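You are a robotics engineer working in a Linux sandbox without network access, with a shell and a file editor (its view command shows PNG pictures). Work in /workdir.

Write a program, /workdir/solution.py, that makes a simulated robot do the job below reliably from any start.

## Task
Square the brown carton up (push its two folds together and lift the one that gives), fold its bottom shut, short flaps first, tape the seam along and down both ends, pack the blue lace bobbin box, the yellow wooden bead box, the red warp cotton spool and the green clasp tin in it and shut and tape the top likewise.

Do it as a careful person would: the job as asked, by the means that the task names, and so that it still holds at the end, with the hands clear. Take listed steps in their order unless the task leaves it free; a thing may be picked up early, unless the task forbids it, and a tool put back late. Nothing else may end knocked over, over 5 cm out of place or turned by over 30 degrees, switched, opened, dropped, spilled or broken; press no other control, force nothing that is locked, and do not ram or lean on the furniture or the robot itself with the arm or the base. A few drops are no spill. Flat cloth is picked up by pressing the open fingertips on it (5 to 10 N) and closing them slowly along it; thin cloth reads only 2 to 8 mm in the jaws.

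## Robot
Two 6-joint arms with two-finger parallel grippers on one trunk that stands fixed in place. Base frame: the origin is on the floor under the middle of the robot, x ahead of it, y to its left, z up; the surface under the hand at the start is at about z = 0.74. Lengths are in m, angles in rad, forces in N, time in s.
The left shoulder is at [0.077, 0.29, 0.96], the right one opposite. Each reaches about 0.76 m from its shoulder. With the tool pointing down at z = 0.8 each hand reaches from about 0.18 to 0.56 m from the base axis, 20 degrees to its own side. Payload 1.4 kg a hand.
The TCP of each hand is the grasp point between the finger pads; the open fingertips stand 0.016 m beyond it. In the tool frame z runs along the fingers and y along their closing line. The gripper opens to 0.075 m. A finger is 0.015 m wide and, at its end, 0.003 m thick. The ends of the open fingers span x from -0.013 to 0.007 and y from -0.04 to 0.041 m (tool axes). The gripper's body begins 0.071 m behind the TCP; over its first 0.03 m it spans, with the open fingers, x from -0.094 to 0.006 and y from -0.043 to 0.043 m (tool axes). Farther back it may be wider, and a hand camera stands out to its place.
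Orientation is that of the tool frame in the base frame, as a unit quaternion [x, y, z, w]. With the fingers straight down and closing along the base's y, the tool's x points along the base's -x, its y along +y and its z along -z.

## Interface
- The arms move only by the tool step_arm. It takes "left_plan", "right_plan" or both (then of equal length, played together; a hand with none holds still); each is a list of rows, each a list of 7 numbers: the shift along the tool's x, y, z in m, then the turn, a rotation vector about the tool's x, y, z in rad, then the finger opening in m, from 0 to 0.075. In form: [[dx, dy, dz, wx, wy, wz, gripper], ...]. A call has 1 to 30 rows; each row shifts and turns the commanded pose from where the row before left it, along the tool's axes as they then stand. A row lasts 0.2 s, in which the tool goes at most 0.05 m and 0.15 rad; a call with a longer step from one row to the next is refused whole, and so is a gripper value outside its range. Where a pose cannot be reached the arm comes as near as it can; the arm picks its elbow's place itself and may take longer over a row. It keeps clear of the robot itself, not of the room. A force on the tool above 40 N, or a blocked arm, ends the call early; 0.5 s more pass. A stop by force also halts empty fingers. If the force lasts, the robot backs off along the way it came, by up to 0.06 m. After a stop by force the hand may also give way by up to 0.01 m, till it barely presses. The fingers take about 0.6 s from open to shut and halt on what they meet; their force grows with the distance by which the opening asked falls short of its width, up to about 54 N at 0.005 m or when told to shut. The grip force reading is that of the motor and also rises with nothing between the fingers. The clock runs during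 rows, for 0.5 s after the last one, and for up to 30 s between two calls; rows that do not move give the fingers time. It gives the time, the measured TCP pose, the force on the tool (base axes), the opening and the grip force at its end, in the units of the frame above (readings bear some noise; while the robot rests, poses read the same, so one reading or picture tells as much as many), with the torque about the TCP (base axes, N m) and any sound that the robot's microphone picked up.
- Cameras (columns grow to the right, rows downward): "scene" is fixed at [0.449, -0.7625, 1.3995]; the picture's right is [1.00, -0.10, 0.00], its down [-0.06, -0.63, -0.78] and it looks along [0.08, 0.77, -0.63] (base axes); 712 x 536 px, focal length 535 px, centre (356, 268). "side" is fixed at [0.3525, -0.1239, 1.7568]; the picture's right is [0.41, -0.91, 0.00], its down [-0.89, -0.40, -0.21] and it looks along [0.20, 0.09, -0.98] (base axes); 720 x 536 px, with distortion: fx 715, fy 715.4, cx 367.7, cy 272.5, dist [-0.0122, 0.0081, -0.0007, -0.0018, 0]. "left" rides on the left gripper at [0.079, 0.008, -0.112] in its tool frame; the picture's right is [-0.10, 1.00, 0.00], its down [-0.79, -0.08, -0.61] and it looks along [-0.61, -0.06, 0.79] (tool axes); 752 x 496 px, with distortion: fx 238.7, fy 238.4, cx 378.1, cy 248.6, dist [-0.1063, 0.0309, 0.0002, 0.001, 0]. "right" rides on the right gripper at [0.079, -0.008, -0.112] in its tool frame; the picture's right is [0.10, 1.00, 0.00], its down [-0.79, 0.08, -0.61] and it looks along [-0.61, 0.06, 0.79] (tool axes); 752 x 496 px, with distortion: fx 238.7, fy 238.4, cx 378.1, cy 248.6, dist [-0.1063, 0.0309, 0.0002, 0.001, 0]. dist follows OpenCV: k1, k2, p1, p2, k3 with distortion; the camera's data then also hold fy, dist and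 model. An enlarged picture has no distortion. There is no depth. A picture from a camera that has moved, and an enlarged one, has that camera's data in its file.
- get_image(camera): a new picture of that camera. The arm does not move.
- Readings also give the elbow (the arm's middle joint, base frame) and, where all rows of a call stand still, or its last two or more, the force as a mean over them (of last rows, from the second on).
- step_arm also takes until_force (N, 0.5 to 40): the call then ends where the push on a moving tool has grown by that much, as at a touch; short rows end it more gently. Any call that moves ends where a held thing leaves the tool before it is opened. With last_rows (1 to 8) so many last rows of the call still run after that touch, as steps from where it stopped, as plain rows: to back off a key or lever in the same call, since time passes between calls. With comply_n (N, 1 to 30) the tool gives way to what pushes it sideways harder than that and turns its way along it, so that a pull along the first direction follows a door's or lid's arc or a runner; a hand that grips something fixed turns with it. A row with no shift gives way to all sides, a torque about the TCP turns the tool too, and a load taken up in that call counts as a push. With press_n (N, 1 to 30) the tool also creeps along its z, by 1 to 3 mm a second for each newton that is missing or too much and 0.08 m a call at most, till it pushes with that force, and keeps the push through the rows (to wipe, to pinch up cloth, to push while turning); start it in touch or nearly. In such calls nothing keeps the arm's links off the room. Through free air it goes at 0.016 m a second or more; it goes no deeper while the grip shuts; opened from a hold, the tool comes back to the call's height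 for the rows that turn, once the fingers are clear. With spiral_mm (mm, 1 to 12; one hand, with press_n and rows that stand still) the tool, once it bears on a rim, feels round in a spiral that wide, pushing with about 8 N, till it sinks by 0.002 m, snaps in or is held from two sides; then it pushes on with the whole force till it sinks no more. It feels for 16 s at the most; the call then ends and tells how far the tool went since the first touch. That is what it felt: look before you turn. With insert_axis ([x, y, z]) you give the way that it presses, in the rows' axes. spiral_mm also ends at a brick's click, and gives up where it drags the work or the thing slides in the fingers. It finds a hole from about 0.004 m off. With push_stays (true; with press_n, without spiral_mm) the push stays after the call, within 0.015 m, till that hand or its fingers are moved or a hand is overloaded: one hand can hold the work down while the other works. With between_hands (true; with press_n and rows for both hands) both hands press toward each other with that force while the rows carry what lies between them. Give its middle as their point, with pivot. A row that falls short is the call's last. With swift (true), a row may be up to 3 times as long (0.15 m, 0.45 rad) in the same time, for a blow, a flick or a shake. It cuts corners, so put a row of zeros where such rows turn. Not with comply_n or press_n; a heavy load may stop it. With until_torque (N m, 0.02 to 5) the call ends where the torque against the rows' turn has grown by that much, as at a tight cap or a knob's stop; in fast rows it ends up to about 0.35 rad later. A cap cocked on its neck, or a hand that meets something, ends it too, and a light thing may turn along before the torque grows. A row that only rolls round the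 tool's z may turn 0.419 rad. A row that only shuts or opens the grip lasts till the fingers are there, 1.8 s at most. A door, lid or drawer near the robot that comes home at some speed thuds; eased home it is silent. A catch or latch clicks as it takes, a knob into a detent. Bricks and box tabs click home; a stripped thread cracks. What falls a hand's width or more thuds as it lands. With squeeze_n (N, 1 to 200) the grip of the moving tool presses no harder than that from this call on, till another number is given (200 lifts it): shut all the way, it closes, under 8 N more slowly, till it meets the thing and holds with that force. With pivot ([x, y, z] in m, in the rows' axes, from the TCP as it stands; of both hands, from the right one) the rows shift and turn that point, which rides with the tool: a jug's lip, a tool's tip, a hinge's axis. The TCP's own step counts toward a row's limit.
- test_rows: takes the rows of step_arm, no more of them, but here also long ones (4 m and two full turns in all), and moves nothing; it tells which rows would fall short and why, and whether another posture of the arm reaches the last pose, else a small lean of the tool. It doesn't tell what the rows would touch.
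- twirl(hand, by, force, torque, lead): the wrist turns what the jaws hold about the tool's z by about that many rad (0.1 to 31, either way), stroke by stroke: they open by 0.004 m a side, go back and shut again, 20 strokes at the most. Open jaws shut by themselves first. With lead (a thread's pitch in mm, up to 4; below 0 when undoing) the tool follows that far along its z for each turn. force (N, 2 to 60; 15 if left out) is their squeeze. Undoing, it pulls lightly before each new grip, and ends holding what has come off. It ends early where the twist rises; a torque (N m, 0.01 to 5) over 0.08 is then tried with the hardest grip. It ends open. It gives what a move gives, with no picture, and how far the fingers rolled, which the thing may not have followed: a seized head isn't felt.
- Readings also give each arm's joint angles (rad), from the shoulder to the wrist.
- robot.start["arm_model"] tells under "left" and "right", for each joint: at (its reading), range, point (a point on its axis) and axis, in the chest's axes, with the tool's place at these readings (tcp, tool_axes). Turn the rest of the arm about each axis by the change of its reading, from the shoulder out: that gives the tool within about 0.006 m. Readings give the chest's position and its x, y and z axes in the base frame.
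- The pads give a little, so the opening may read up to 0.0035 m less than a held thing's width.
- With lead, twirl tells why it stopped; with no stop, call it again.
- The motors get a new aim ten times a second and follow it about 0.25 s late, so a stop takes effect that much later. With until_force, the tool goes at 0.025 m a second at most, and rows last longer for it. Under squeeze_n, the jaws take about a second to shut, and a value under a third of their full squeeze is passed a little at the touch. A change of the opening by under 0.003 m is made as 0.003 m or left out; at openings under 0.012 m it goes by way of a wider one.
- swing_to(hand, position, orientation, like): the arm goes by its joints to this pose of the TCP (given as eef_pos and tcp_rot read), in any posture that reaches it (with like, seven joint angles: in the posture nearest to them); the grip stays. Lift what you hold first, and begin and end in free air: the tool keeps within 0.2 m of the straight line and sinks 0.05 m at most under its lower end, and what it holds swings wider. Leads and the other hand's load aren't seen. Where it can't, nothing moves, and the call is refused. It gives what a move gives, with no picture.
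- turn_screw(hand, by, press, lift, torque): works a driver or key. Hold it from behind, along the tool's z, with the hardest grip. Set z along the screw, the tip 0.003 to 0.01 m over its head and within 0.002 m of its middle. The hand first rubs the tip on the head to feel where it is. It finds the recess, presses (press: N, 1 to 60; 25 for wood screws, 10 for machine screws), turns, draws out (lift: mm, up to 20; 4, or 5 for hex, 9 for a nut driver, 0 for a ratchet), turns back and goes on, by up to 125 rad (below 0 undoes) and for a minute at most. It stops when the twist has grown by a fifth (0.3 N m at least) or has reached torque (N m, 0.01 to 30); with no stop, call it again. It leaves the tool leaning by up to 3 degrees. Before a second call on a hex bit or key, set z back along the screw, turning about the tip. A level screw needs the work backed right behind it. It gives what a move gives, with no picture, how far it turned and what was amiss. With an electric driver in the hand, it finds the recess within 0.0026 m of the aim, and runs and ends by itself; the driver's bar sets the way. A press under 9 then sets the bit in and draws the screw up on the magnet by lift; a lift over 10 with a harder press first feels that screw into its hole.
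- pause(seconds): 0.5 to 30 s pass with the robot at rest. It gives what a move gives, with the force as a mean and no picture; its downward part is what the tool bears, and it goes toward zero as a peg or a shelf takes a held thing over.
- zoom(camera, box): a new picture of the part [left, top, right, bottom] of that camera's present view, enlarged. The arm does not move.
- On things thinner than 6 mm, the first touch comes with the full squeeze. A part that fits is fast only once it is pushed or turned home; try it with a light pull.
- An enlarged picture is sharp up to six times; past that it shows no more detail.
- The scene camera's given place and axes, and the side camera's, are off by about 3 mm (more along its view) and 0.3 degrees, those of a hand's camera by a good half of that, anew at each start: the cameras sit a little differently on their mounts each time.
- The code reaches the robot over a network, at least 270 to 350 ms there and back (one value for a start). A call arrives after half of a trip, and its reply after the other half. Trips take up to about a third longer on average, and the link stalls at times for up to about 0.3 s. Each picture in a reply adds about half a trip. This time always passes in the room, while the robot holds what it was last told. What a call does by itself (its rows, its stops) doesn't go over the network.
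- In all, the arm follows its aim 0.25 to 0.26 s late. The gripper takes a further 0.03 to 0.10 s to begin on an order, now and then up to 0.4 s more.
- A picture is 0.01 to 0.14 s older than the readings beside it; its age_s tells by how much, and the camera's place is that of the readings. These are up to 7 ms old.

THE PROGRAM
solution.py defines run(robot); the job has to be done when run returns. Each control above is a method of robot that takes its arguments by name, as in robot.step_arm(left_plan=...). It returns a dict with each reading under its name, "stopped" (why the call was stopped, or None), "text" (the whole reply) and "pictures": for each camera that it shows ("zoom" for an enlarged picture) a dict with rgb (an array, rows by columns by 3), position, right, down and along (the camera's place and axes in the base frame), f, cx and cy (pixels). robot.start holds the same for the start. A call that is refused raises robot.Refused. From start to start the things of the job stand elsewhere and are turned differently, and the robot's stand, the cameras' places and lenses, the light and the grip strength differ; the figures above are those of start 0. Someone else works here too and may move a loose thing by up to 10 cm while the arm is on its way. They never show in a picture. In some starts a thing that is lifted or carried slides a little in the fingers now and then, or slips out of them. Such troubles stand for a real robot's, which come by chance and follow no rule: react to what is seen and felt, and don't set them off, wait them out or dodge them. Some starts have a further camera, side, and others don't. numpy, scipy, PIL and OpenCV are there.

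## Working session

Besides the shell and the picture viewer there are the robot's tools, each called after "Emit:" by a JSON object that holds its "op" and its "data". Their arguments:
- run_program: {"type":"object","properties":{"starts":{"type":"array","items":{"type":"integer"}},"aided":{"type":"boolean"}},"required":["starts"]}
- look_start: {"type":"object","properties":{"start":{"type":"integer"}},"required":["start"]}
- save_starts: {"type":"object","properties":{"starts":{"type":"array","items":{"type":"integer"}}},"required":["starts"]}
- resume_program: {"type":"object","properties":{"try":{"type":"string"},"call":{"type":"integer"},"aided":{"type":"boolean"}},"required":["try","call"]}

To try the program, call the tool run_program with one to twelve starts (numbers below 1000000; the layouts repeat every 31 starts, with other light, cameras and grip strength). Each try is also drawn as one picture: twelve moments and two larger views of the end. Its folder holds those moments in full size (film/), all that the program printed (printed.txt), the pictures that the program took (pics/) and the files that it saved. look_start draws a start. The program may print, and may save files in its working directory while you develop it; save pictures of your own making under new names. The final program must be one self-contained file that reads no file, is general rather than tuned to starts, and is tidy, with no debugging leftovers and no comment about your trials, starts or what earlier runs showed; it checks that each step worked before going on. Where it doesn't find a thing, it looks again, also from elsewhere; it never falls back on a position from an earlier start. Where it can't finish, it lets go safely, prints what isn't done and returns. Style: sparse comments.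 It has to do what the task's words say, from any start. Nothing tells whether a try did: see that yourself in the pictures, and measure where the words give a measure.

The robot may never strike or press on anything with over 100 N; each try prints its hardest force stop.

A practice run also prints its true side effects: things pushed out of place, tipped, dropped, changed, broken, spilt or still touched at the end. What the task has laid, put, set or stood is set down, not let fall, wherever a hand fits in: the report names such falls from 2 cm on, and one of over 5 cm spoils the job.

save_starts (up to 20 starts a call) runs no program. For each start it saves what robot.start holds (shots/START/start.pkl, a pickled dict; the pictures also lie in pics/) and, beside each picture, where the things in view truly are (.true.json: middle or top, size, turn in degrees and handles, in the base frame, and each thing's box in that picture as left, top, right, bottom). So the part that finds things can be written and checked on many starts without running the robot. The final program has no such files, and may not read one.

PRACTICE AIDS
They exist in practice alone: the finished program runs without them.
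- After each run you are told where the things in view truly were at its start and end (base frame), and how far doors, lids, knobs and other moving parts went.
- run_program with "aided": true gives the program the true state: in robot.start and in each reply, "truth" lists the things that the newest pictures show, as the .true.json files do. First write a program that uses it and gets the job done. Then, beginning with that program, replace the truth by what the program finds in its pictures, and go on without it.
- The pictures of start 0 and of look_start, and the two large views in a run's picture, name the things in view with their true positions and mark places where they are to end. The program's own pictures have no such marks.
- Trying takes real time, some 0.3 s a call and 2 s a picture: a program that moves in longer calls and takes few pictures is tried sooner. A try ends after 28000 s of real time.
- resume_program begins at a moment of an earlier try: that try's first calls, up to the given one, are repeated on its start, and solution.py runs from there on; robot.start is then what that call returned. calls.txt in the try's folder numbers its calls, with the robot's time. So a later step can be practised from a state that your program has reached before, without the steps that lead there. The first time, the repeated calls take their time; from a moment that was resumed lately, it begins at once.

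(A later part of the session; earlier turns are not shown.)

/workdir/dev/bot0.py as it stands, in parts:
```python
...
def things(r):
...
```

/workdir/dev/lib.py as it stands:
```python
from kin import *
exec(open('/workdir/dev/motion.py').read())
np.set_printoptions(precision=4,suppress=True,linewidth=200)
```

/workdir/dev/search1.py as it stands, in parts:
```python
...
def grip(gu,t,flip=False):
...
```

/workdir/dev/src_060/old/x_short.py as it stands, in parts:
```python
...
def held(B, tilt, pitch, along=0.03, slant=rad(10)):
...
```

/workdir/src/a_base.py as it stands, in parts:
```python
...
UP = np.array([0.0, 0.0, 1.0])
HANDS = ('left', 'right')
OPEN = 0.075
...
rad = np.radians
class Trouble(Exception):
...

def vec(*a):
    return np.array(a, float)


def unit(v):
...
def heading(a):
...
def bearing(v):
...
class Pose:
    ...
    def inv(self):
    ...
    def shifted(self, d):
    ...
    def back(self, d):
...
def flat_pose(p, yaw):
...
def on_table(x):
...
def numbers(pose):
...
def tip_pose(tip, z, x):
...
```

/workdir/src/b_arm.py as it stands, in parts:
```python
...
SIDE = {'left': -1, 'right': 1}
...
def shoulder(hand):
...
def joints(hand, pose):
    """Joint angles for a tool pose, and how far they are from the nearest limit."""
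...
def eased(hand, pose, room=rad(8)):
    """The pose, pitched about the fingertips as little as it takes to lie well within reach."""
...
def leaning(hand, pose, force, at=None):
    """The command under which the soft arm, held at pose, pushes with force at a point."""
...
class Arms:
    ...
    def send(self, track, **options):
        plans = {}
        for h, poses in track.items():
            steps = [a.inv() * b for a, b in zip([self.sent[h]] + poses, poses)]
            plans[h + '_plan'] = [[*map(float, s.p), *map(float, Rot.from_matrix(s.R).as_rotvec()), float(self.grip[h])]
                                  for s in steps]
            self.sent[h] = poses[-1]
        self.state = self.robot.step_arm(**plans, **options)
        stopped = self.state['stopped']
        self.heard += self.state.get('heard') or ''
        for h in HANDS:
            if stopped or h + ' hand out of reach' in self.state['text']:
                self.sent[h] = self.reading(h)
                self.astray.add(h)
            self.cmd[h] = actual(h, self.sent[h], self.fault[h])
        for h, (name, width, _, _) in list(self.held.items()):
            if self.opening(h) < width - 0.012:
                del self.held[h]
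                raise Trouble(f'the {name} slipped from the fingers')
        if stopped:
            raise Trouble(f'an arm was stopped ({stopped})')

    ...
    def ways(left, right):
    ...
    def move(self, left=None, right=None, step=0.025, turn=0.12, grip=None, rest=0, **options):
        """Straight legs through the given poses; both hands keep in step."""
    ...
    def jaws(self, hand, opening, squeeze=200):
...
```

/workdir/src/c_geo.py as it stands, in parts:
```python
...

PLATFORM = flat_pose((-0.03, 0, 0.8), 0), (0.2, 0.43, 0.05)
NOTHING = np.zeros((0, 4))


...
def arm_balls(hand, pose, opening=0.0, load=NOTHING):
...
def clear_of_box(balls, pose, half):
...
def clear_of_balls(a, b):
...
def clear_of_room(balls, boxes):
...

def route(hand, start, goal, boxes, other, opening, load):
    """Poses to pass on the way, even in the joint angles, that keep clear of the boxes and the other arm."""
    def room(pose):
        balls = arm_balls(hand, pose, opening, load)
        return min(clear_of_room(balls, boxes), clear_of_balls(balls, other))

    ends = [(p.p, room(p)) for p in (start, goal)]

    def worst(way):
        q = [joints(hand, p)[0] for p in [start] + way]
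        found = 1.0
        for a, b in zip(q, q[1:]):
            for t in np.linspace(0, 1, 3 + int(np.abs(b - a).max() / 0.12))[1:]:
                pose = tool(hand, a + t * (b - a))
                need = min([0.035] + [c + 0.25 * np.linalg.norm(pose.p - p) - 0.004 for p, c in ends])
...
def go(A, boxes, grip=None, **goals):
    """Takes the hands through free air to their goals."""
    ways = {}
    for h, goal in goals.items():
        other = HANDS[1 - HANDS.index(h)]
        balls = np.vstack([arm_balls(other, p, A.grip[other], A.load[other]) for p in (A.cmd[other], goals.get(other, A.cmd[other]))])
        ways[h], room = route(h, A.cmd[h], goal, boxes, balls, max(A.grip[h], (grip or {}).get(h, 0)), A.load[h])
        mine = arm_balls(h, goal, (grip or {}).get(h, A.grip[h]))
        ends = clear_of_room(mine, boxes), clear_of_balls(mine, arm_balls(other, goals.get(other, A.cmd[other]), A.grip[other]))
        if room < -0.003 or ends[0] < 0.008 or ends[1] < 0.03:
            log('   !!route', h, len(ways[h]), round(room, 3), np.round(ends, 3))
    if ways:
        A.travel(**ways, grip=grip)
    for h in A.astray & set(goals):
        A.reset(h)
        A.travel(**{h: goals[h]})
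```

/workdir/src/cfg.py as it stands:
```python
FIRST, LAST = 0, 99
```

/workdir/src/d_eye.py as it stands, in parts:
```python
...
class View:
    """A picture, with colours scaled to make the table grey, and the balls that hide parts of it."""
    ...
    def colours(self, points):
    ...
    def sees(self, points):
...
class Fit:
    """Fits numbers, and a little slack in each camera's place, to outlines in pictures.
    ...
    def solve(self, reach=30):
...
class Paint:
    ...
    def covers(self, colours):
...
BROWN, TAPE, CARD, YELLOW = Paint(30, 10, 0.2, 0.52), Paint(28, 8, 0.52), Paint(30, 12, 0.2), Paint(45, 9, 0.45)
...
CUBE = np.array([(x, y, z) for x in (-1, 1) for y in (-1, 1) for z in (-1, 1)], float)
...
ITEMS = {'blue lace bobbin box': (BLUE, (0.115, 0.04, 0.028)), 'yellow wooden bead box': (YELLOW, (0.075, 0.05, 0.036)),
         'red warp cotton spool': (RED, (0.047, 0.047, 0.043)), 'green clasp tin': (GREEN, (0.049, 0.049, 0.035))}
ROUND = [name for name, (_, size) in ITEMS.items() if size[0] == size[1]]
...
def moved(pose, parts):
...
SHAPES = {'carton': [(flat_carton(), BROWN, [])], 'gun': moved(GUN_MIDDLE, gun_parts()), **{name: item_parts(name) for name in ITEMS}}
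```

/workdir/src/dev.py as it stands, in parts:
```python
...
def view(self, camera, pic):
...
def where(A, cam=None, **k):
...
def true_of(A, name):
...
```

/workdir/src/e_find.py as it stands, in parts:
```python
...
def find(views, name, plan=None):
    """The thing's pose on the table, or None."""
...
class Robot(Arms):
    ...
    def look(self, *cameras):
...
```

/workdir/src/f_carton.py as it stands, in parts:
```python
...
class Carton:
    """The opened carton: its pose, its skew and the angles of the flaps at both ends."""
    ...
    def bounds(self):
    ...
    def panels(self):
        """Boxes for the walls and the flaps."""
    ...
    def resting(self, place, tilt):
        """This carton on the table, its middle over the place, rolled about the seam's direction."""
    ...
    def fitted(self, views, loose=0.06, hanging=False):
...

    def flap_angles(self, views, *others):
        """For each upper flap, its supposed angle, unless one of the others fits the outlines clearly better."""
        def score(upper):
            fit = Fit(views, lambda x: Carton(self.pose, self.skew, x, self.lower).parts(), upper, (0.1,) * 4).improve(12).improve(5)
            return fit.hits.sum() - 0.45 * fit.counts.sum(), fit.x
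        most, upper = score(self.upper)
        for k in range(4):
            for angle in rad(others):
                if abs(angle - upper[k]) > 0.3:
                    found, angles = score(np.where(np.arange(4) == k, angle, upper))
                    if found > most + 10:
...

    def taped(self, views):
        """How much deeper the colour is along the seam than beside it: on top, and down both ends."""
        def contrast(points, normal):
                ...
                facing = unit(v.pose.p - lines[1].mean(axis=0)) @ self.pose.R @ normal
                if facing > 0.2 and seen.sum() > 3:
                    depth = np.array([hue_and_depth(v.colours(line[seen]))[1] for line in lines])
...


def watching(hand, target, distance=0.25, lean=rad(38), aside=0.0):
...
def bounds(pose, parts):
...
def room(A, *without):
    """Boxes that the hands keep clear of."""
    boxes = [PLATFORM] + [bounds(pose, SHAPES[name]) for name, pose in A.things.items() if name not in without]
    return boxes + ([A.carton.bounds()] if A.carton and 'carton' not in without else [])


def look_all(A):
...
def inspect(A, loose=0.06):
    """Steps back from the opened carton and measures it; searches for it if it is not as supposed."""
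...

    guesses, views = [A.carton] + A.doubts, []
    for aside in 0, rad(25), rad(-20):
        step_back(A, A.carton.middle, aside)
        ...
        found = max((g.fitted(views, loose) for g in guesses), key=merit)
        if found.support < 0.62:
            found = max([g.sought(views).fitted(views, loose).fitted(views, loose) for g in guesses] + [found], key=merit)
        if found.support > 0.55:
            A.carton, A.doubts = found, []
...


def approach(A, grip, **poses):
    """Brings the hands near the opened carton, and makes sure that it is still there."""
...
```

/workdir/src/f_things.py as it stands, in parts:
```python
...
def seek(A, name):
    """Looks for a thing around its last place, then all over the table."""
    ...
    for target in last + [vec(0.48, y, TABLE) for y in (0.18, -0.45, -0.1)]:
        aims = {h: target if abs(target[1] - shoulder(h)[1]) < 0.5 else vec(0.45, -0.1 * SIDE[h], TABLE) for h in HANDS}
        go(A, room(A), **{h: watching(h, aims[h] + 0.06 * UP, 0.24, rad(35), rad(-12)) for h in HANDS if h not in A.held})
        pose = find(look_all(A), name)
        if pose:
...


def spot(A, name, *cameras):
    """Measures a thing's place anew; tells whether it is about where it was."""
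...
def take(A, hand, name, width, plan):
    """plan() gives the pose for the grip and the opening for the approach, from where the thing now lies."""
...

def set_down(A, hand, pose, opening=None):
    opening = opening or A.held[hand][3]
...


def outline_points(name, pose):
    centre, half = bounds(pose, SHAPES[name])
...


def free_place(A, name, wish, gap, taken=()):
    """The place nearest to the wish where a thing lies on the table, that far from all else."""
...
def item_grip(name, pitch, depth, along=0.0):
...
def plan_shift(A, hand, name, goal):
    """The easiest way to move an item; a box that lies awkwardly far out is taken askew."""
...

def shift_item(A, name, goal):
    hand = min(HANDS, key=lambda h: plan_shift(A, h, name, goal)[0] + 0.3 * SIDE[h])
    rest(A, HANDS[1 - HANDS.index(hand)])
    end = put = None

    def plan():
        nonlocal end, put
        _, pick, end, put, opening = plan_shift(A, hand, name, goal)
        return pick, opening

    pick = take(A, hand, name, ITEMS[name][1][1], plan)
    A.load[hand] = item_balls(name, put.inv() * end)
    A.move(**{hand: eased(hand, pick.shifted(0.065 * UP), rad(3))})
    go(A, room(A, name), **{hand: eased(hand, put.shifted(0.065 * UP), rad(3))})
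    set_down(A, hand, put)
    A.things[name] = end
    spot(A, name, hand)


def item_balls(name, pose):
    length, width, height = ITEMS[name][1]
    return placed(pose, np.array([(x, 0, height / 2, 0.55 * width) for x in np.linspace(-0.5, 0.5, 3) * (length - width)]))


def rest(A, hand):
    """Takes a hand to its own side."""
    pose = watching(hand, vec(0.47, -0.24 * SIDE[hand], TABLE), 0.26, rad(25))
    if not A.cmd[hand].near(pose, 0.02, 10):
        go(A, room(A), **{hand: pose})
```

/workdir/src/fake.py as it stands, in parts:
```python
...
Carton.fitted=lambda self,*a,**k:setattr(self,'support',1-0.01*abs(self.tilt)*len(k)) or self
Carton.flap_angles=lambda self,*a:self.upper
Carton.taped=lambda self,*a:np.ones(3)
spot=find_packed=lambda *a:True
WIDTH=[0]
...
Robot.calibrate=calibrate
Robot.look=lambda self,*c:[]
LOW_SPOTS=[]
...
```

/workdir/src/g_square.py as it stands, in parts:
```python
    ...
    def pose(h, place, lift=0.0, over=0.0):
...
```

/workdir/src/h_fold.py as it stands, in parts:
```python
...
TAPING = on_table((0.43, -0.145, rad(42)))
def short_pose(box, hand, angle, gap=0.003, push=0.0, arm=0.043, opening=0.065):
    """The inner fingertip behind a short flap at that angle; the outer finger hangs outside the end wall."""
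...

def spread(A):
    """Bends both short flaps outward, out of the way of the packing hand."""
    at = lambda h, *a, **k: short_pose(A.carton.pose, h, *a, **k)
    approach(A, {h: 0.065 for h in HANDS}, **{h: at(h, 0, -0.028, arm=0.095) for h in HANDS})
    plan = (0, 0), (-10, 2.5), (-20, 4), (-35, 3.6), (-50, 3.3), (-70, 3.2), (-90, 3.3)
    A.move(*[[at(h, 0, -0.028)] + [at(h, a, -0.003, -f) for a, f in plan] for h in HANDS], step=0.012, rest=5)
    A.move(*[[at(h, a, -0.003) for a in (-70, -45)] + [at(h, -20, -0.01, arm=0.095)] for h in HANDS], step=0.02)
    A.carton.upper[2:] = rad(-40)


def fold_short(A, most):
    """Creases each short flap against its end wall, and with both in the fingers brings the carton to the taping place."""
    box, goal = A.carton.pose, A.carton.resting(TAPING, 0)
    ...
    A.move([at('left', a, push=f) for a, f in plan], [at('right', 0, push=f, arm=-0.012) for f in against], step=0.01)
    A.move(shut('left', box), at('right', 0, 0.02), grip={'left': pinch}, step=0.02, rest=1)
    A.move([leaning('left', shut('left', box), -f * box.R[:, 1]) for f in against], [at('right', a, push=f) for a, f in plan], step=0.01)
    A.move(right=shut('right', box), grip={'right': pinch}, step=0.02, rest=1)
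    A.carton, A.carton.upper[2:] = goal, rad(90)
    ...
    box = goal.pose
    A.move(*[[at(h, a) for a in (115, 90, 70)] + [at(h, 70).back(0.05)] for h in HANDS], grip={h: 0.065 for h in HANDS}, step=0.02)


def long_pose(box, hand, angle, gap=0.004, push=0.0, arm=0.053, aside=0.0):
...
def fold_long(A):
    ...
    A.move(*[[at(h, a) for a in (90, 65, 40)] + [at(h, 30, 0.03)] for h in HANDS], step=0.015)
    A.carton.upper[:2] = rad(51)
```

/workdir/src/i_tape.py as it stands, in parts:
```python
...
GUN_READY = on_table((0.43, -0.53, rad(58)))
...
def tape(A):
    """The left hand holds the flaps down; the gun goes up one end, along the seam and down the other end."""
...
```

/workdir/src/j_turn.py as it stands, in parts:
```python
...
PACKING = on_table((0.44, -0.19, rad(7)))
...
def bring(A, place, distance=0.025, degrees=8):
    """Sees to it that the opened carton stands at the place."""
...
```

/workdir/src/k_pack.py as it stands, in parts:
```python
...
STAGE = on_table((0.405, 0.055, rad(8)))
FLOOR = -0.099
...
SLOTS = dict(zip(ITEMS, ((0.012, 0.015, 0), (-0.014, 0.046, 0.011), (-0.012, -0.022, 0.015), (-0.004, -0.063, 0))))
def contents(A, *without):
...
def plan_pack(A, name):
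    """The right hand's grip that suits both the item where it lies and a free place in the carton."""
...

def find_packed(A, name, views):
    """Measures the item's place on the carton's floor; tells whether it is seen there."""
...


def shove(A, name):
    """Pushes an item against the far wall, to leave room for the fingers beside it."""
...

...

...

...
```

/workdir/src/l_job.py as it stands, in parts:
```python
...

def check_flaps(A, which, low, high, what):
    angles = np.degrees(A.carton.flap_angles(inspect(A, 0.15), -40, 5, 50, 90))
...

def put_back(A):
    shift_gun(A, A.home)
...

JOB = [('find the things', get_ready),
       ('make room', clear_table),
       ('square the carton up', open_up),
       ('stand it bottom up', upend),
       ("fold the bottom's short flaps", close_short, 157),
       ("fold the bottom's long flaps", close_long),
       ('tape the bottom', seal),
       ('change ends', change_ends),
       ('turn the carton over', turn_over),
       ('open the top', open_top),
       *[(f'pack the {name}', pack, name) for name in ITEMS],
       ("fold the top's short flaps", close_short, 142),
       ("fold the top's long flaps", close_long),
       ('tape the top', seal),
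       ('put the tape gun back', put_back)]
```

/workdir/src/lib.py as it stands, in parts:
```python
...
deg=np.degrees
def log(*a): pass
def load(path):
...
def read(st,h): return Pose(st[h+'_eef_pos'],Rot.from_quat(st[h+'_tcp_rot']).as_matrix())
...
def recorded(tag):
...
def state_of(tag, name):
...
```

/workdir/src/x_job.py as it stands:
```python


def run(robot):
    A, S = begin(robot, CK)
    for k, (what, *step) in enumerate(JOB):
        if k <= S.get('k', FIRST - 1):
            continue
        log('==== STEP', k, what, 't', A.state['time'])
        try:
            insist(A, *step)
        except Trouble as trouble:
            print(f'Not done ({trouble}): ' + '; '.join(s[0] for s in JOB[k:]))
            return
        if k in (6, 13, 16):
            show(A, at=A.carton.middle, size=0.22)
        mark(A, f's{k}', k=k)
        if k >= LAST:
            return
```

View /tmp/m.png

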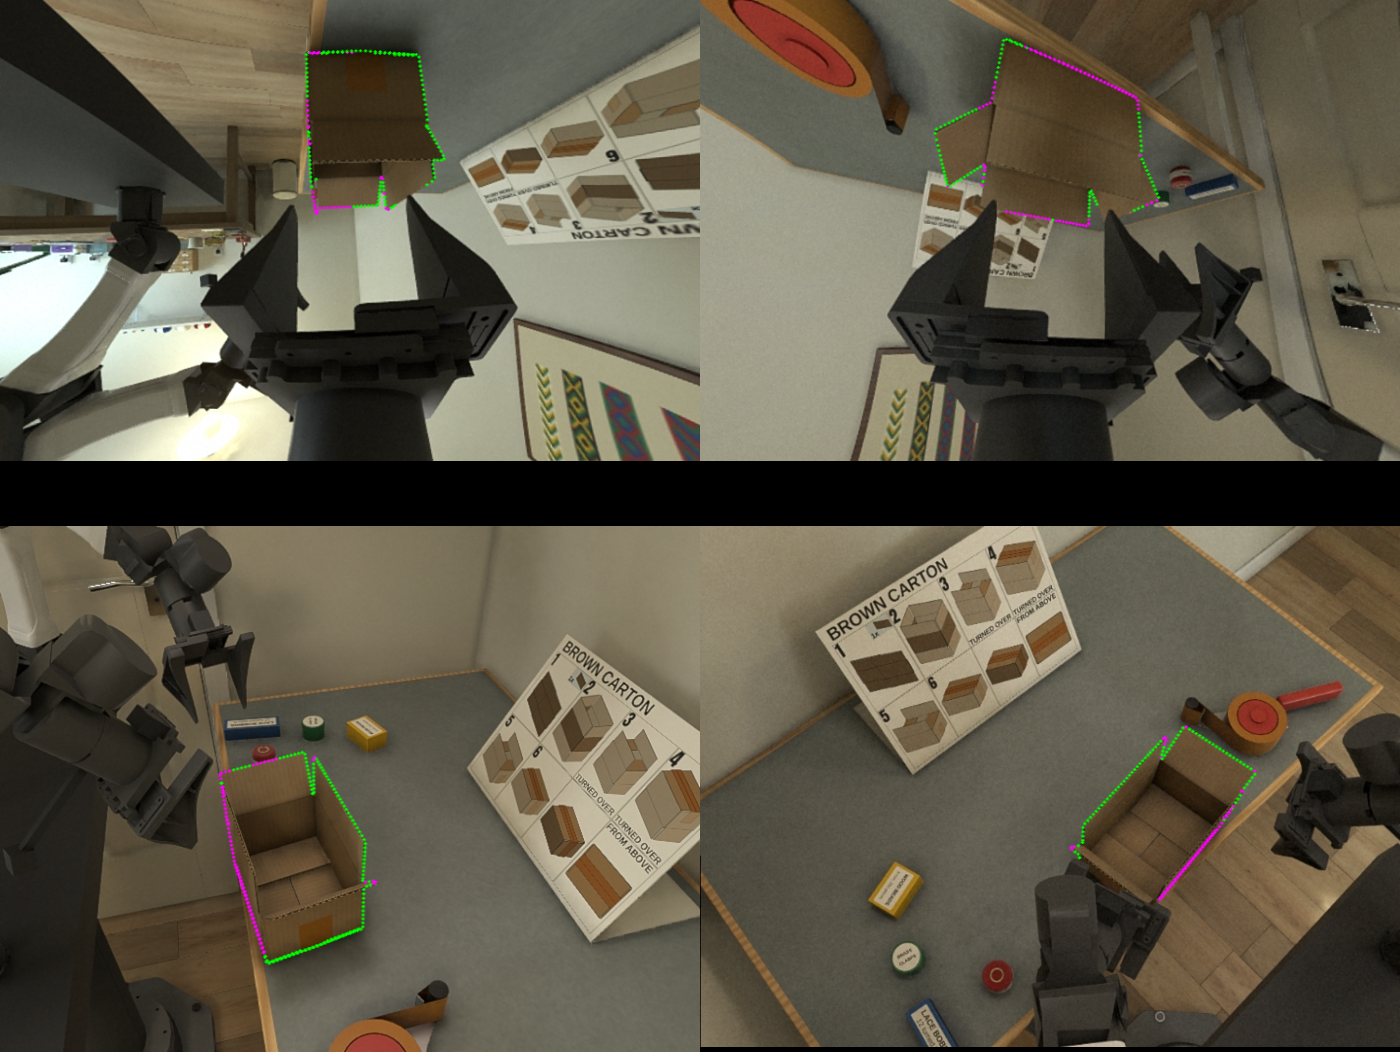

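```bash
cd /workdir; cat > /tmp/a.py <<'E'
exec(open('/workdir/src/lib.py').read())
import re,itertools
from multiprocessing import Pool
def one(s):
    L=open(f'/workdir/runs/070_start{s}/log.txt').read().split('\n'); out=[]
    R=recorded(f'070_start{s}')
    for i,l in enumerate(L):
        if 'STEP' in l: step=int(l.split()[2])
        if l.startswith('#'): call=int(l[1:].split()[0])
        if l.startswith('   TRUE'): T=l
        if l.startswith('   flaps'):
            V=[View(pic,P,b,cam) for n,cam,st,pic,P,b,now in R if call<n<=call+4]
            x=[float(v) for v in re.findall(r'-?\d+\.?\d*',T.split(' b')[0])]
            lower=rad([87,87,95,95]) if step>7 else np.zeros(4)
            which,good,bad,base={4:([2,3],90,3,[0,0,0,0]),14:([2,3],90,3,[0,0,0,0]),5:([0,1],51,0,[0,0,90,90]),15:([0,1],51,0,[0,0,90,90]),9:([2,3],-40,-5,[0,0,0,0])}[step]
            res=[]
            for a in itertools.product((good,bad),repeat=2):
                u=np.array(base,float); u[which]=a
                c=Carton(flat_pose((0,0,0),0),rad(2),rad(u),lower).resting(on_table((x[0],x[1],rad(x[3]))),0).fitted(V,0.15)
                res.append(f"{c.support:.2f}({deg(c.upper[which][0]):.0f},{deg(c.upper[which][1]):.0f})")
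            e='b' if step<7 else 't'
            tr=[re.search(f' {k}{e}=(-?\\d+)',T) for k in (('f','b') if which[0]==0 else ('l','r'))]
            out.append(f"{s} {step} {[t and t.group(1) for t in tr]} "+' '.join(res))
    return out
for o in Pool(2).map(one,[0,2,4,5,7]): print('\n'.join(o))
E
time python3 /tmp/a.py
```

```text
0 4 ['103', '104'] 0.68(89,90) 0.70(89,9) 0.67(4,90) 0.68(5,9)
0 5 ['53', '51'] 0.67(50,53) 0.66(51,-0) 0.57(5,53) 0.53(6,7)
0 9 ['-19', '-44'] 0.70(-22,-43) 0.67(-21,8) 0.70(-22,-43) 0.68(-20,12)
0 14 ['85', '82'] 0.73(85,86) 0.74(87,8) 0.72(6,86) 0.72(5,9)
0 15 ['50', '1'] 0.76(50,52) 0.83(50,0) 0.65(9,52) 0.72(9,2)
0 15 ['52', '53'] 0.75(52,52) 0.69(52,1) 0.64(5,53) 0.60(6,2)
2 4 ['104', '105'] 0.76(90,87) 0.74(90,13) 0.75(2,87) 0.74(5,13)
2 5 ['53', '50'] 0.77(51,54) 0.74(51,11) 0.65(7,54) 0.61(7,11)
2 9 ['-17', '-44'] 0.70(-19,-42) 0.68(-19,-41) 0.70(-18,-43) 0.65(-19,4)
2 14 ['85', '82'] 0.79(90,88) 0.78(90,12) 0.79(5,88) 0.78(5,12)
2 15 ['50', '7'] 0.78(50,52) 0.83(50,7) 0.63(4,52) 0.69(4,7)
2 15 ['52', '53'] 0.81(52,54) 0.75(52,10) 0.73(11,54) 0.66(11,10)
4 4 ['102', '102'] 0.65(89,88) 0.58(89,1) 0.62(3,88) 0.56(4,1)
4 5 ['53', '51'] 0.64(50,53) 0.56(50,12) 0.50(-1,53) 0.40(1,3)
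5 4 ['103', '104'] 0.72(90,88) 0.72(90,22) 0.72(3,88) 0.72(3,22)
5 5 ['53', '51'] 0.74(52,53) 0.67(52,11) 0.62(0,53) 0.56(0,11)
5 9 ['-40', '-44'] 0.71(-41,-44) 0.68(-41,-6) 0.65(-11,-44) 0.64(-11,13)
5 14 ['83', '82'] 0.76(90,87) 0.76(90,19) 0.75(4,87) 0.76(4,19)
5 15 ['1', '0'] 0.50(62,55) 0.61(63,-1) 0.59(-1,55) 0.71(-1,-1)
5 15 ['1', '0'] 0.54(46,51) 0.64(46,-1) 0.63(-0,50) 0.73(-0,-1)
7 4 ['104', '104'] 0.69(87,91) 0.68(87,3) 0.72(10,93) 0.70(11,5)
7 5 ['53', '51'] 0.72(52,52) 0.67(52,19) 0.58(1,52) 0.52(1,20)
7 9 ['-33', '-44'] 0.72(-35,-44) 0.65(-35,-4) 0.72(-35,-44) 0.68(-34,15)
7 14 ['83', '84'] 0.77(88,90) 0.77(88,5) 0.78(11,90) 0.78(11,5)
7 15 ['49', '53'] 0.77(48,54) 0.74(48,17) 0.65(1,54) 0.61(1,17)
real	0m42.508s
user	1m19.236s
sys	0m2.525s
```

```bash
cd /workdir; cat > /tmp/a.py <<'E'
exec(open('/workdir/src/lib.py').read())
import re,itertools
from multiprocessing import Pool
def free(c,V,s):
    pts=c.pose([(x,s*0.1,z) for x in np.linspace(-0.055,0.055,12) for z in np.linspace(0.015,0.055,5)])
    return [(v.sees(pts)&~CARD.covers(v.colours(pts))).mean() for v in V]
def one(s):
    L=open(f'/workdir/runs/070_start{s}/log.txt').read().split('\n'); out=[]
    R=recorded(f'070_start{s}')
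    for i,l in enumerate(L):
        if 'STEP' in l: step=int(l.split()[2])
        if l.startswith('#'): call=int(l[1:].split()[0])
        if l.startswith('   carton'): C=l
        if l.startswith('   TRUE') and step in (4,14):
            V=[View(pic,P,b,cam) for n,cam,st,pic,P,b,now in R if call<n<=call+4]
            x=[float(v) for v in re.findall(r'-?\d+\.?\d*',C)]
            lower=rad([87,87,95,95]) if step>7 else np.zeros(4)
            c=Carton(flat_pose((0,0,0),0),rad(2),np.zeros(4),lower).resting(on_table(x[:3]),0)
            e='b' if step<7 else 't'
            tr=[re.search(f' {k}{e}=(-?\\d+)',l) for k in ('l','r')]
            out.append(f"{s} {step} {[t and int(t.group(1)) for t in tr]} {np.round(free(c,V,1),2)} {np.round(free(c,V,-1),2)}")
    return out
for o in Pool(2).map(one,[0,1,2,3,4,5,7,8]): print('\n'.join(o))
E
python3 /tmp/a.py | tr -s ' '
```

```text
0 4 [0, 0] [0. 0. 0. 0.] [0. 0. 0. 0.]
0 4 [103, 104] [0.02 0.2 0.72 0.28] [0.83 0.02 0. 0.92]
0 14 [-19, -44] [0. 0.15 0. 0. ] [0.07 0.5 0.63 0. ]
0 14 [85, 82] [0. 0.23 0.8 0.12] [0.95 0.25 0. 0.97]
1 4 [0, 0] [0. 0. 0. 0.] [0. 0.03 0. 0.22]
1 4 [104, 104] [0.02 0.15 0.47 0.53] [0.83 0.02 0. 0. ]
2 4 [0, 0] [0. 0. 0. 0.28] [0. 0. 0. 0.]
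2 4 [104, 105] [0.08 0.18 0. 0. ] [0.85 0.07 0. 0.98]
2 14 [-17, -43] [0. 0.12 0. 0. ] [0.12 0.22 0.52 0. ]
2 14 [85, 82] [0. 0.37 0. 0. ] [0.92 0.1 0.1 1. ]
3 4 [0, 0] [0. 0. 0. 0.07] [0. 0.12 0. 0.02]
3 4 [104, 104] [0.03 0.23 0.4 0.02] [0.88 0. 0. 0.95]
4 4 [0, 0] [0. 0. 0. 0.] [0. 0.1 0. 0. ]
4 4 [102, 102] [0.02 0.22 0.65 0. ] [0.82 0.03 0. 1. ]
5 4 [0, 0] [0. 0. 0. 0.03] [0. 0.13 0. 0. ]
5 4 [103, 104] [0.02 0.2 0. 0. ] [0.82 0. 0. 1. ]
5 14 [-39, -44] [0. 0.2 0.08 0.42] [0.12 0.45 0.38 0. ]
5 14 [83, 82] [0.02 0.43 0.02 0. ] [0.92 0.25 0.07 1. ]
7 4 [0, 0] [0. 0. 0. 0.] [0. 0.02 0. 0. ]
7 4 [104, 104] [0.03 0.08 0.05 0.83] [0.83 0. 0. 0.05]
7 14 [-33, -44] [0. 0.22 0.03 0.03] [0.1 0.52 0.67 0.05]
7 14 [83, 84] [0. 0.42 0.13 0.82] [0.9 0.25 0.07 0. ]
8 4 [0, 0] [0. 0. 0. 0.28] [0. 0.03 0. 0. ]
8 4 [101, 102] [0.02 0.22 0.33 0.47] [0.83 0.05 0. 0.85]
8 14 [-39, -45] [0. 0.13 0.03 0.05] [0.12 0.5 0.63 0.07]
8 14 [82, 84] [0.03 0.35 0.3 0.68] [0.88 0.03 0. 0.87]
```

```bash
cd /workdir; python3 - <<'E'
s=open('/tmp/a.py').read()
s=s.replace("    return [(v.sees(pts)&~CARD.covers(v.colours(pts))).mean() for v in V]","""    v=V[0]; ok=v.sees(pts); col=v.colours(pts[ok]); l=np.log(col+0.05)
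    return [ok.mean(), np.ptp(np.percentile(l,[5,95],axis=0),axis=0).max(), (~CARD.covers(col)).mean()]""")
s=s.replace("np.linspace(0.015,0.055,5)","np.linspace(0.012,0.058,12)")
open('/tmp/a.py','w').write(s)
E
python3 /tmp/a.py | tr -s ' '
```

```text
0 4 [0, 0] [1. 0.12 0. ] [1. 0.31 0. ]
0 4 [103, 104] [1. 2.55 0.01] [0.92 1.33 0.89]
0 14 [-19, -44] [1. 0.56 0. ] [1. 0.54 0.1 ]
0 14 [85, 82] [1. 2.63 0. ] [0.97 0.46 0.99]
1 4 [0, 0] [1. 0.21 0. ] [1. 0.41 0. ]
1 4 [104, 104] [1. 2.66 0.02] [0.92 1.48 0.91]
2 4 [0, 0] [1. 0.14 0. ] [1. 0.37 0. ]
2 4 [104, 105] [1. 2.52 0.04] [0.92 1.35 0.93]
2 14 [-17, -43] [1. 0.59 0. ] [1. 0.66 0.12]
2 14 [85, 82] [1. 2.49 0.01] [0.97 0.87 0.95]
3 4 [0, 0] [1. 0.19 0. ] [1. 0.31 0. ]
3 4 [104, 104] [1. 2.43 0.02] [0.93 1.06 0.95]
4 4 [0, 0] [1. 0.14 0. ] [1. 0.33 0. ]
4 4 [102, 102] [1. 2.34 0. ] [0.9 1.52 0.89]
5 4 [0, 0] [1. 0.17 0. ] [1. 0.38 0. ]
5 4 [103, 104] [1. 2.49 0.01] [0.9 1.21 0.92]
5 14 [-39, -44] [1. 1.12 0. ] [1. 0.41 0.09]
5 14 [83, 82] [1. 2.4 0.02] [0.94 0.57 0.96]
7 4 [0, 0] [1. 0.1 0. ] [1. 0.31 0. ]
7 4 [104, 104] [1. 2.55 0.03] [0.9 1.32 0.93]
7 14 [-33, -44] [1. 1.24 0.01] [1. 0.55 0.1 ]
7 14 [83, 84] [1. 2.45 0.01] [0.95 1.19 0.94]
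8 4 [0, 0] [1. 0.15 0. ] [1. 0.37 0. ]
8 4 [101, 102] [1. 2.51 0.01] [0.9 1.52 0.92]
8 14 [-39, -45] [1. 1.29 0. ] [1. 0.62 0.12]
8 14 [82, 84] [1. 2.37 0.01] [0.94 1.37 0.93]
```

```bash
cd /workdir/src; cp -r . ../dev/src_070; python3 - <<'E'
def sub(f, *pairs):
    s=open(f).read()
    for a,b in zip(pairs[::2],pairs[1::2]):
        assert s.count(a)==1,(f,a,s.count(a))
        s=s.replace(a,b)
    open(f,'w').write(s)
def between(f,a,b,new):
    s=open(f).read(); i=s.index(a); j=s.index(b,i) if b else len(s)
    open(f,'w').write(s[:i]+new+s[j:])
open('/workdir/dev/ed.py','w').write('''def sub(f, *pairs):
    s=open(f).read()
    for a,b in zip(pairs[::2],pairs[1::2]):
        assert s.count(a)==1,(f,a,s.count(a))
        s=s.replace(a,b)
    open(f,'w').write(s)
def between(f,a,b,new):
    s=open(f).read(); i=s.index(a); j=s.index(b,i) if b else len(s)
    open(f,'w').write(s[:i]+new+s[j:])
''')
sub('b_arm.py',"if self.opening(h) < width - 0.012:","if self.opening(h) < width - 0.012 or f'({h} hand): the held thing left' in str(stopped):")
sub('c_geo.py',"PLATFORM = flat_pose((-0.03, 0, 0.8), 0), (0.2, 0.43, 0.05)\n",
"PLATFORM = flat_pose((-0.03, 0, 0.8), 0), (0.2, 0.43, 0.05)\nWALL = flat_pose((0, 0.76, 1), 0), (1, 0.3, 1)\n",
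"""        if room < -0.003 or ends[0] < 0.008 or ends[1] < 0.03:
            log('   !!route', h, len(ways[h]), round(room, 3), np.round(ends, 3))
""","""        if room < -0.012 or ends[0] < 0.004 or ends[1] < 0.03:
            log('   !!route', h, len(ways[h]), round(room, 3), np.round(ends, 3))
        if room < -0.04 or ends[1] < 0.005 or clear_of_box(mine, *WALL) < -0.02:
            raise Trouble(f'the {h} arm has no free way')
""")
between('f_carton.py',"    def flap_angles","    def taped",'''    def variants(self, which, angle):
        """This carton with one or both of two upper flaps at another angle."""
        return [Carton(self.pose, self.skew, np.where(np.isin(range(4), some), angle, self.upper), self.lower)
                for some in (which[:1], which[1:], which)]

    def short_flaps_down(self, view):
        """Where an upright short flap would be, a look along the seam meets the dark inside or the table."""
        def gone(y):
            points = self.pose(np.mgrid[-0.055:0.055:12j, y:y:1j, 0.012:0.058:12j].reshape(3, -1).T)
            colours = view.colours(points[view.sees(points)])
            if len(colours) < 50:
                return False
            dark, light = np.percentile(colours[:, 0] + 0.05, (5, 95))
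            log('   gone', round(CARD.covers(colours).mean(), 2), round(light / dark, 1))
            return CARD.covers(colours).mean() < 0.5 or light > 5 * dark
        return gone(0.1) and gone(-0.1)

''')
sub('f_carton.py',"if facing > 0.2 and","if facing > 0.35 and","boxes = [PLATFORM] + [","boxes = [PLATFORM, WALL] + [",
"for aside in 0, rad(25), rad(-20):","for aside, enough in (0, 0.49), (rad(25), 0.46), (rad(-20), 0.42):",
"if found.support < 0.62:","if found.support < 0.6:","if found.support > 0.55:","if found.support > enough:")
between('f_things.py',"        aims = {h: target","        pose = find(",'''        hand = min(HANDS, key=lambda h: abs(target[1] - shoulder(h)[1]))
        rest(A, other(hand))
        go(A, room(A), **{hand: watching(hand, target + 0.06 * UP, 0.24, rad(35))})
''')
sub('a_base.py',"def vec(*a):","def other(hand):\n    return HANDS[hand == 'left']\n\n\ndef vec(*a):")
between('c_geo.py',"def route(","    ends = [",'''def route(hand, start, goal, boxes, avoided, opening, load):
    """Poses to pass on the way, even in the joint angles, that keep clear of the boxes and the other arm."""
    def room(pose):
        balls = arm_balls(hand, pose, opening, load)
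        return min(clear_of_room(balls, boxes), clear_of_balls(balls, avoided))

''')
between('c_geo.py',"        other = HANDS[1","        if room < -0.012",'''        o = other(h)
        there, bound = [arm_balls(o, p, A.grip[o], A.load[o]) for p in (A.cmd[o], goals.get(o, A.cmd[o]))]
        opening = (grip or {}).get(h, A.grip[h])
        ways[h], room = route(h, A.cmd[h], goal, boxes, np.vstack([there, bound]), max(A.grip[h], opening), A.load[h])
        mine = arm_balls(h, goal, opening)
        ends = clear_of_room(mine, boxes), clear_of_balls(mine, bound)
''')
between('f_things.py',"def set_down","def outline_points",'''def release(A, hand, pose):
    opening = A.held.pop(hand)[3]
    A.load[hand] = NOTHING
    A.jaws(hand, opening)
    A.move(**{hand: eased(hand, pose.back(0.075), rad(3))})


def set_down(A, hand, pose):
    A.move(**{hand: pose.shifted(0.012 * UP)})
    A.move(**{hand: pose.shifted(-0.001 * UP)}, step=0.007, rest=1)
    release(A, hand, pose)


''')
between('f_things.py',"def shift_item","def item_balls",'''def shift_item(A, name, goal):
    width = ITEMS[name][1][1]
    end = put = None

    def plan():
        nonlocal end, put
        _, pick, end, put, opening = plan_shift(A, hand, name, goal)
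        return pick, opening

    for _ in range(4):
        hand = min(HANDS, key=lambda h: plan_shift(A, h, name, goal)[0] + 0.3 * SIDE[h])
        rest(A, other(hand))
        pick, start = take(A, hand, name, width, plan), A.things[name]
        if A.opening(hand) < width + 0.004:
            break
        # Caught by its corners only, it is drawn nearer over the table.
        A.things[name] = free_place(A, name, start.shifted(0.07 * heading(bearing(shoulder(hand) - start.p))), 0.008)
        pick = pick.shifted(A.things[name].p - start.p)
        A.move(**{hand: pick}, step=0.012)
        release(A, hand, pick)
        spot(A, name, hand)
    else:
        raise Trouble(f'the {name} gives no hold')
    A.load[hand] = item_balls(name, put.inv() * end)
    A.move(**{hand: eased(hand, pick.shifted(0.065 * UP), rad(3))})
    go(A, room(A, name), **{hand: eased(hand, put.shifted(0.065 * UP), rad(3))})
    set_down(A, hand, put)
    A.things[name] = end
    spot(A, name, hand)


''')
between('h_fold.py',"def spread","def fold_short",'''def spread(A):
    """Bends both short flaps outward, out of the way of the packing hand."""
    at = lambda h, *a, **k: short_pose(A.carton.pose, h, *a, **k)
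    bend = lambda h, a, f: leaning(h, at(h, a, -0.003, -f, 0.052), -SIDE[h] * 3 * np.sin(rad(-a)) ** 2 * A.carton.pose.R[:, 1])
    approach(A, {h: 0.065 for h in HANDS}, **{h: at(h, 0, -0.028, arm=0.095) for h in HANDS})
    plan = (0, 0), (-10, 2.2), (-20, 3.5), (-35, 3.2), (-50, 3), (-70, 3), (-90, 3), (-60, 2), (-90, 3)
    A.move(*[[at(h, 0, -0.028, arm=0.052)] + [bend(h, a, f) for a, f in plan] for h in HANDS], step=0.012, rest=4)
    A.move(*[[at(h, a, -0.003, arm=0.052) for a in (-70, -45)] + [at(h, -20, -0.01, arm=0.095)] for h in HANDS], step=0.02)
    A.carton.upper[2:] = rad(-40)


''')
sub('h_fold.py',"grip={'left': pinch}, step=0.02, rest=1)","grip={'left': pinch}, step=0.02, rest=3, squeeze_n=10)",
"grip={'right': pinch}, step=0.02, rest=1)","grip={'right': pinch}, step=0.02, rest=3, squeeze_n=10)",
"grip={h: 0.065 for h in HANDS}, step=0.02)\n","grip={h: 0.065 for h in HANDS},\n           step=0.02, squeeze_n=200)\n",
"    A.carton.upper[:2] = rad(51)\n","    A.carton.upper[:2] = rad(51)\n    A.doubts = A.carton.variants([0, 1], 0)\n")
between('k_pack.py',"def find_packed","def shove",'''def over_carton(A, pose):
    return eased('right', A.carton.pose * pose.shifted(0.195 * UP), rad(3))


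def find_packed(A, name, *guesses):
    """Looks for the item on the carton's floor, and notes its place if it is there."""
    views = look_all(A)
    carton = A.carton.fitted(views)
    A.carton = carton if carton.support > 0.45 else A.carton
    hiding = [pose(CUBE * half) for pose, half in A.carton.panels()[:8] + contents(A, name)]
    parts = lambda x: [(s, paint, hiding) for s, paint, _ in moved(A.carton.pose * flat_pose((*x[:2], FLOOR), x[2]), SHAPES[name])]
    anywhere = np.mgrid[-0.04:0.04:4j, -0.07:0.07:5j, 0:2.4:1j if name in ROUND else 4j].reshape(3, -1).T
    for tries, enough in ([numbers(g) for g in guesses], 0.35), (anywhere, 0.45):
        fits = [Fit(views, parts, x, (0.012, 0.012, 1e-3 if name in ROUND else 0.2)).solve(24) for x in tries]
        fit = max(fits, key=lambda f: f.support, default=None)
        if fit:
            log('   packed', name, fit.x, round(fit.support, 2), int(fit.hits.sum()), true_of(A, name))
        if fit and fit.support > enough:
            A.packed[name] = flat_pose((*fit.x[:2], FLOOR), fit.x[2])
            return True
    return False


''')
between('k_pack.py',"def shove",None,'''def shove(A, name, pose):
    """Pushes an item against the far wall, to leave room for the fingers beside it."""
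    x, y, _ = pose.p
    half = ITEMS[name][1][1] / 2

    def at(x, height):
        return A.carton.pose * tip_pose((x, y, FLOOR + height), (0.1 + 4.5 * x, 0.15, -1), (0, -1, 0))

    near, far = x - half - 0.014, 0.0685 - 2 * half - 0.001
    A.move(right=at(near, 0.06), grip={'right': 0})
    A.move(right=at(near, 0.012), step=0.015)
    A.move(right=[at(far, 0.012), at(far - 0.008, 0.012), at(0, 0.06)], step=0.01)
    return flat_pose((0.068 - half, y, FLOOR), np.pi / 2)


def pack(A, name):
    width = ITEMS[name][1][1]
    bring(A, PACKING, 0.035, 12)
    if name not in A.things:
        rest(A, 'left')
        go(A, room(A), right=over_carton(A, flat_pose((0, -0.02, FLOOR), np.pi / 2) * item_grip(name, 0.2, 0.015)))
        if find_packed(A, name):
            return
        seek(A, name)
    stage = free_place(A, name, STAGE, 0.02)
    if np.linalg.norm(A.things[name].p - stage.p) > 0.04 or plan_pack(A, name)[0] > 1:
        shift_item(A, name, stage)
    rest(A, 'left')
    slot = put = None

    def plan():
        nonlocal slot, put
        price, slot, pick, put, opening = plan_pack(A, name)
        if price > 2.5 or np.linalg.norm(A.things[name].p - stage.p) > 0.06:
            raise Trouble(f'the {name} lies awkwardly')
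        slot, put = [A.carton.pose.inv() * pose for pose in (slot, put)]
        return pick, opening

    pick = take(A, 'right', name, width, plan)
    A.load['right'] = item_balls(name, pick.inv() * A.things[name])
    A.move(right=eased('right', pick.shifted(0.09 * UP), rad(3)))
    A.carton = approach(A, None, right=over_carton(A, put))
    box, slide = A.carton.pose, vec(0, SLOTS[name][2], 0)
    del A.things[name]
    A.move(right=[over_carton(A, put), box * put.shifted(0.05 * UP)], step=0.02)
    A.move(right=box * put.shifted(0.014 * UP), step=0.012)
    error = np.clip(A.read('right').p - A.cmd['right'].p, -0.004, 0.004)
    log('   lowering', error)
    A.move(right=[(box * put.shifted(d)).shifted(-0.7 * error) for d in (0, slide)], step=0.007, rest=1)
    del A.held['right']
    A.load['right'], slot = NOTHING, slot.shifted(slide)
    A.jaws('right', width + 0.006)
    A.move(right=box * put.shifted(slide).back(0.04), step=0.015)
    if not A.packed:
        slot = shove(A, name, slot)
    A.move(right=[eased('right', box * put.shifted(0.1 * UP), rad(3)), over_carton(A, put)])
    A.jaws('right', OPEN)
    if not find_packed(A, name, slot):
        raise Trouble(f'the {name} is not seen in the carton')
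''')
between('l_job.py',"def check_flaps","def put_back",'''def shut(A, most):
    inspect(A)
    if A.carton.upper[:2].max() < rad(25):
        if not A.carton.place.near(TAPING, 0.07, 50):
            bring(A, TAPING)
        before = A.carton.upper.copy()
        fold_short(A, most)
        views = inspect(A)
        if not A.carton.short_flaps_down(views[0]):
            A.carton.upper = np.minimum(before, 0)
            raise Trouble('a short flap stays up')
    if not A.carton.place.near(TAPING, 0.03, 10):
        bring(A, TAPING, 0.03, 10)
    fold_long(A)
    inspect(A, 0.12)
    if A.carton.upper[:2].min() < rad(32):
        raise Trouble('a long flap stays up')


def seal(A):
    bring(A, TAPING, 0.03, 10)
    tape(A)
    views = inspect(A)
    go(A, room(A), right=watching('right', A.carton.pose((0, -0.1, -0.03)), 0.18, rad(52), rad(80)))
    depth = A.carton.taped(views + A.look('right'))
    log('   taped', depth)
    if not (depth > 0.1).all():
        raise Trouble('the tape does not cover the seam and both ends')


def open_top(A):
    bring(A, PACKING, 0.018, 6)
    spread(A)
    A.doubts = A.carton.variants([2, 3], rad(-5))
    inspect(A, 0.15)
    if A.carton.upper[2:].max() > rad(-16):
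        raise Trouble('a short flap stands in the way')


''')
between('l_job.py',"JOB = [",None,'''JOB = [('find the things', get_ready),
       ('make room', clear_table),
       ('square the carton up', open_up),
       ('stand it bottom up', upend),
       ('fold the bottom shut', shut, 157),
       ('tape the bottom', seal),
       ('change ends', change_ends),
       ('turn the carton over', turn_over),
       ('open the top', open_top),
       *[(f'pack the {name}', pack, name) for name in ITEMS],
       ('fold the top shut', shut, 150),
       ('tape the top', seal),
       ('put the tape gun back', put_back)]
''')
sub('x_job.py',"(6, 13, 16)","(5, 12, 14)","if k <= S.get('k', FIRST - 1):","if k < FIRST or FIRST == 0 and k <= S.get('k', -1):")
sub('fake.py',"Carton.flap_angles=lambda self,*a:self.upper","Carton.short_flaps_down=lambda self,*a:True","Robot.look=lambda self,*c:[]","Robot.look=lambda self,*c:[None]\nCarton.other_end_=0",
"spot=find_packed=lambda *a:True","spot=lambda *a:True\nfind_packed=lambda A,n,*g:A.packed.update({n:g[0]}) or True")
E
grep -n "other" [a-w]_*.py | grep -v "others\|other_end\|other(" ; ./build.sh dev.py x_job.py cfg.py && python3 fake.py 1 | grep -v "plan \|   pack" | cut -c1-110 | tail -32; grep -h "MARK s\(8\|13\|10\) " ../runs/070_start{0,3,5}/log.txt
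```

```text
c_geo.py:51:    """Poses to pass on the way, even in the joint angles, that keep clear of the boxes and the other arm."""
d_eye.py:114:    shapes(x) lists (solids, paint, other solids); place(x, view) is that view's camera pose."""
f_carton.py:64:        """This carton with one or both of two upper flaps at another angle."""
i_tape.py:75:    """The left hand holds the flaps down; the gun goes up one end, along the seam and down the other end."""
==== STEP 0 find the things t 0.0
==== STEP 1 make room t 24.549999999999997
==== STEP 2 square the carton up t 62.55000000000001
   !!MARGIN right 1.3 call 45 row 10 [ 40.  67.  37.  87. 102. -51.]
   !!MARGIN right 1.4 call 47 row 0 [ 40.  65.  39.  87. 103. -51.]
==== STEP 3 stand it bottom up t 107.39999999999999
==== STEP 4 fold the bottom shut t 130.70000000000002
==== STEP 5 tape the bottom t 182.45000000000007
   !!MARGIN right 1.4 call 103 row 13 [ -28.    9.  132.  -10.   23. -117.]
   !!MARGIN right 1.4 call 105 row 0 [ -28.    9.  132.  -10.   23. -117.]
==== STEP 6 change ends t 272.40000000000003
==== STEP 7 turn the carton over t 272.40000000000003
   stance left [ 41.  65. 176.] -0.36
   stance right [  34.   42. -108.] -0.13
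   stance left [49. 19. 59.] -0.03
   stance right [ 49.  14. -76.] -0.04
==== STEP 8 open the top t 323.6
   stance left [ 38.  66. 129.] -0.4
   stance right [ 38.  67. 230.] -0.28
==== STEP 9 pack the blue lace bobbin box t 355.94999999999993
==== STEP 10 pack the yellow wooden bead box t 409.3999999999997
==== STEP 11 pack the red warp cotton spool t 458.69999999999953
==== STEP 12 pack the green clasp tin t 507.39999999999935
==== STEP 13 fold the top shut t 561.7499999999995
==== STEP 14 tape the top t 620.9999999999994
   !!MARGIN right 1.4 call 289 row 10 [ -22.   50.   54.   87.   42. -117.]
   !!MARGIN right 1.4 call 291 row 0 [ -22.   50.   54.   87.   42. -117.]
==== STEP 15 put the tape gun back t 710.1499999999994
#300 t725 r [423 -504 837] e[0 0 0|0 -0 0] F[0 -0 -0] o50.0 ['']
== MARK s8 call 236
== MARK s10 call 313
== MARK s13 call 475
== MARK s8 call 246
== MARK s10 call 323
== MARK s8 call 456
== MARK s10 call 533
== MARK s13 call 660
```

```bash
cd /workdir; cat > /tmp/a.py <<'E'
exec(open('/workdir/src/lib.py').read())
A=state_of('070_start0','s6')
for low in (np.zeros(4),rad([87,87,95,95])):
  c=Carton(flat_pose((0,0,0),0),0,rad([90]*4),low).resting(TAPING,0)
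  for lean,aside,roll in ((52,80,35),(52,80,-35),(55,72,-30),(55,72,30)):
    P=watching('right',c.pose((0,-0.1,-0.03)),0.18,rad(lean),rad(aside))*flat_pose((0,0,0),rad(roll))
    cam=P*A.mount['right']; t=c.pose((0,-0.1015,-0.025))
    print(lean,aside,roll,deg(joints('right',P)[0]).round(),round(unit(cam.p-t)@-c.pose.R[:,1],2),unit(P.R.T@(t-cam.p)).round(2),round(clear_of_room(arm_balls('right',P,OPEN),[c.bounds(),bounds(GUN_READY,SHAPES['gun'])]),3))
E
python3 /tmp/a.py
```

```text
52 80 35 [-22.  49.  41. 100.  39. -91.] 0.58 [-0.28  0.14  0.95] 0.101
52 80 -35 [ -25.   35.   68.   90.   40. -165.] 0.74 [-0.37  0.04  0.93] 0.106
55 72 -30 [ -27.   33.   75.   88.   36. -153.] 0.7 [-0.33  0.04  0.94] 0.1
55 72 30 [-25.  43.  55.  94.  36. -90.] 0.52 [-0.28  0.1   0.95] 0.097
52 80 35 [-21.  61.  35. 102.  41. -89.] 0.59 [-0.29  0.09  0.95] 0.105
52 80 -35 [ -24.   45.   66.   90.   42. -162.] 0.77 [-0.33  0.02  0.95] 0.108
55 72 -30 [ -26.   41.   76.   84.   38. -151.] 0.71 [-0.31  0.01  0.95] 0.1
55 72 30 [-24.  51.  56.  91.  37. -88.] 0.52 [-0.29  0.06  0.95] 0.101
```

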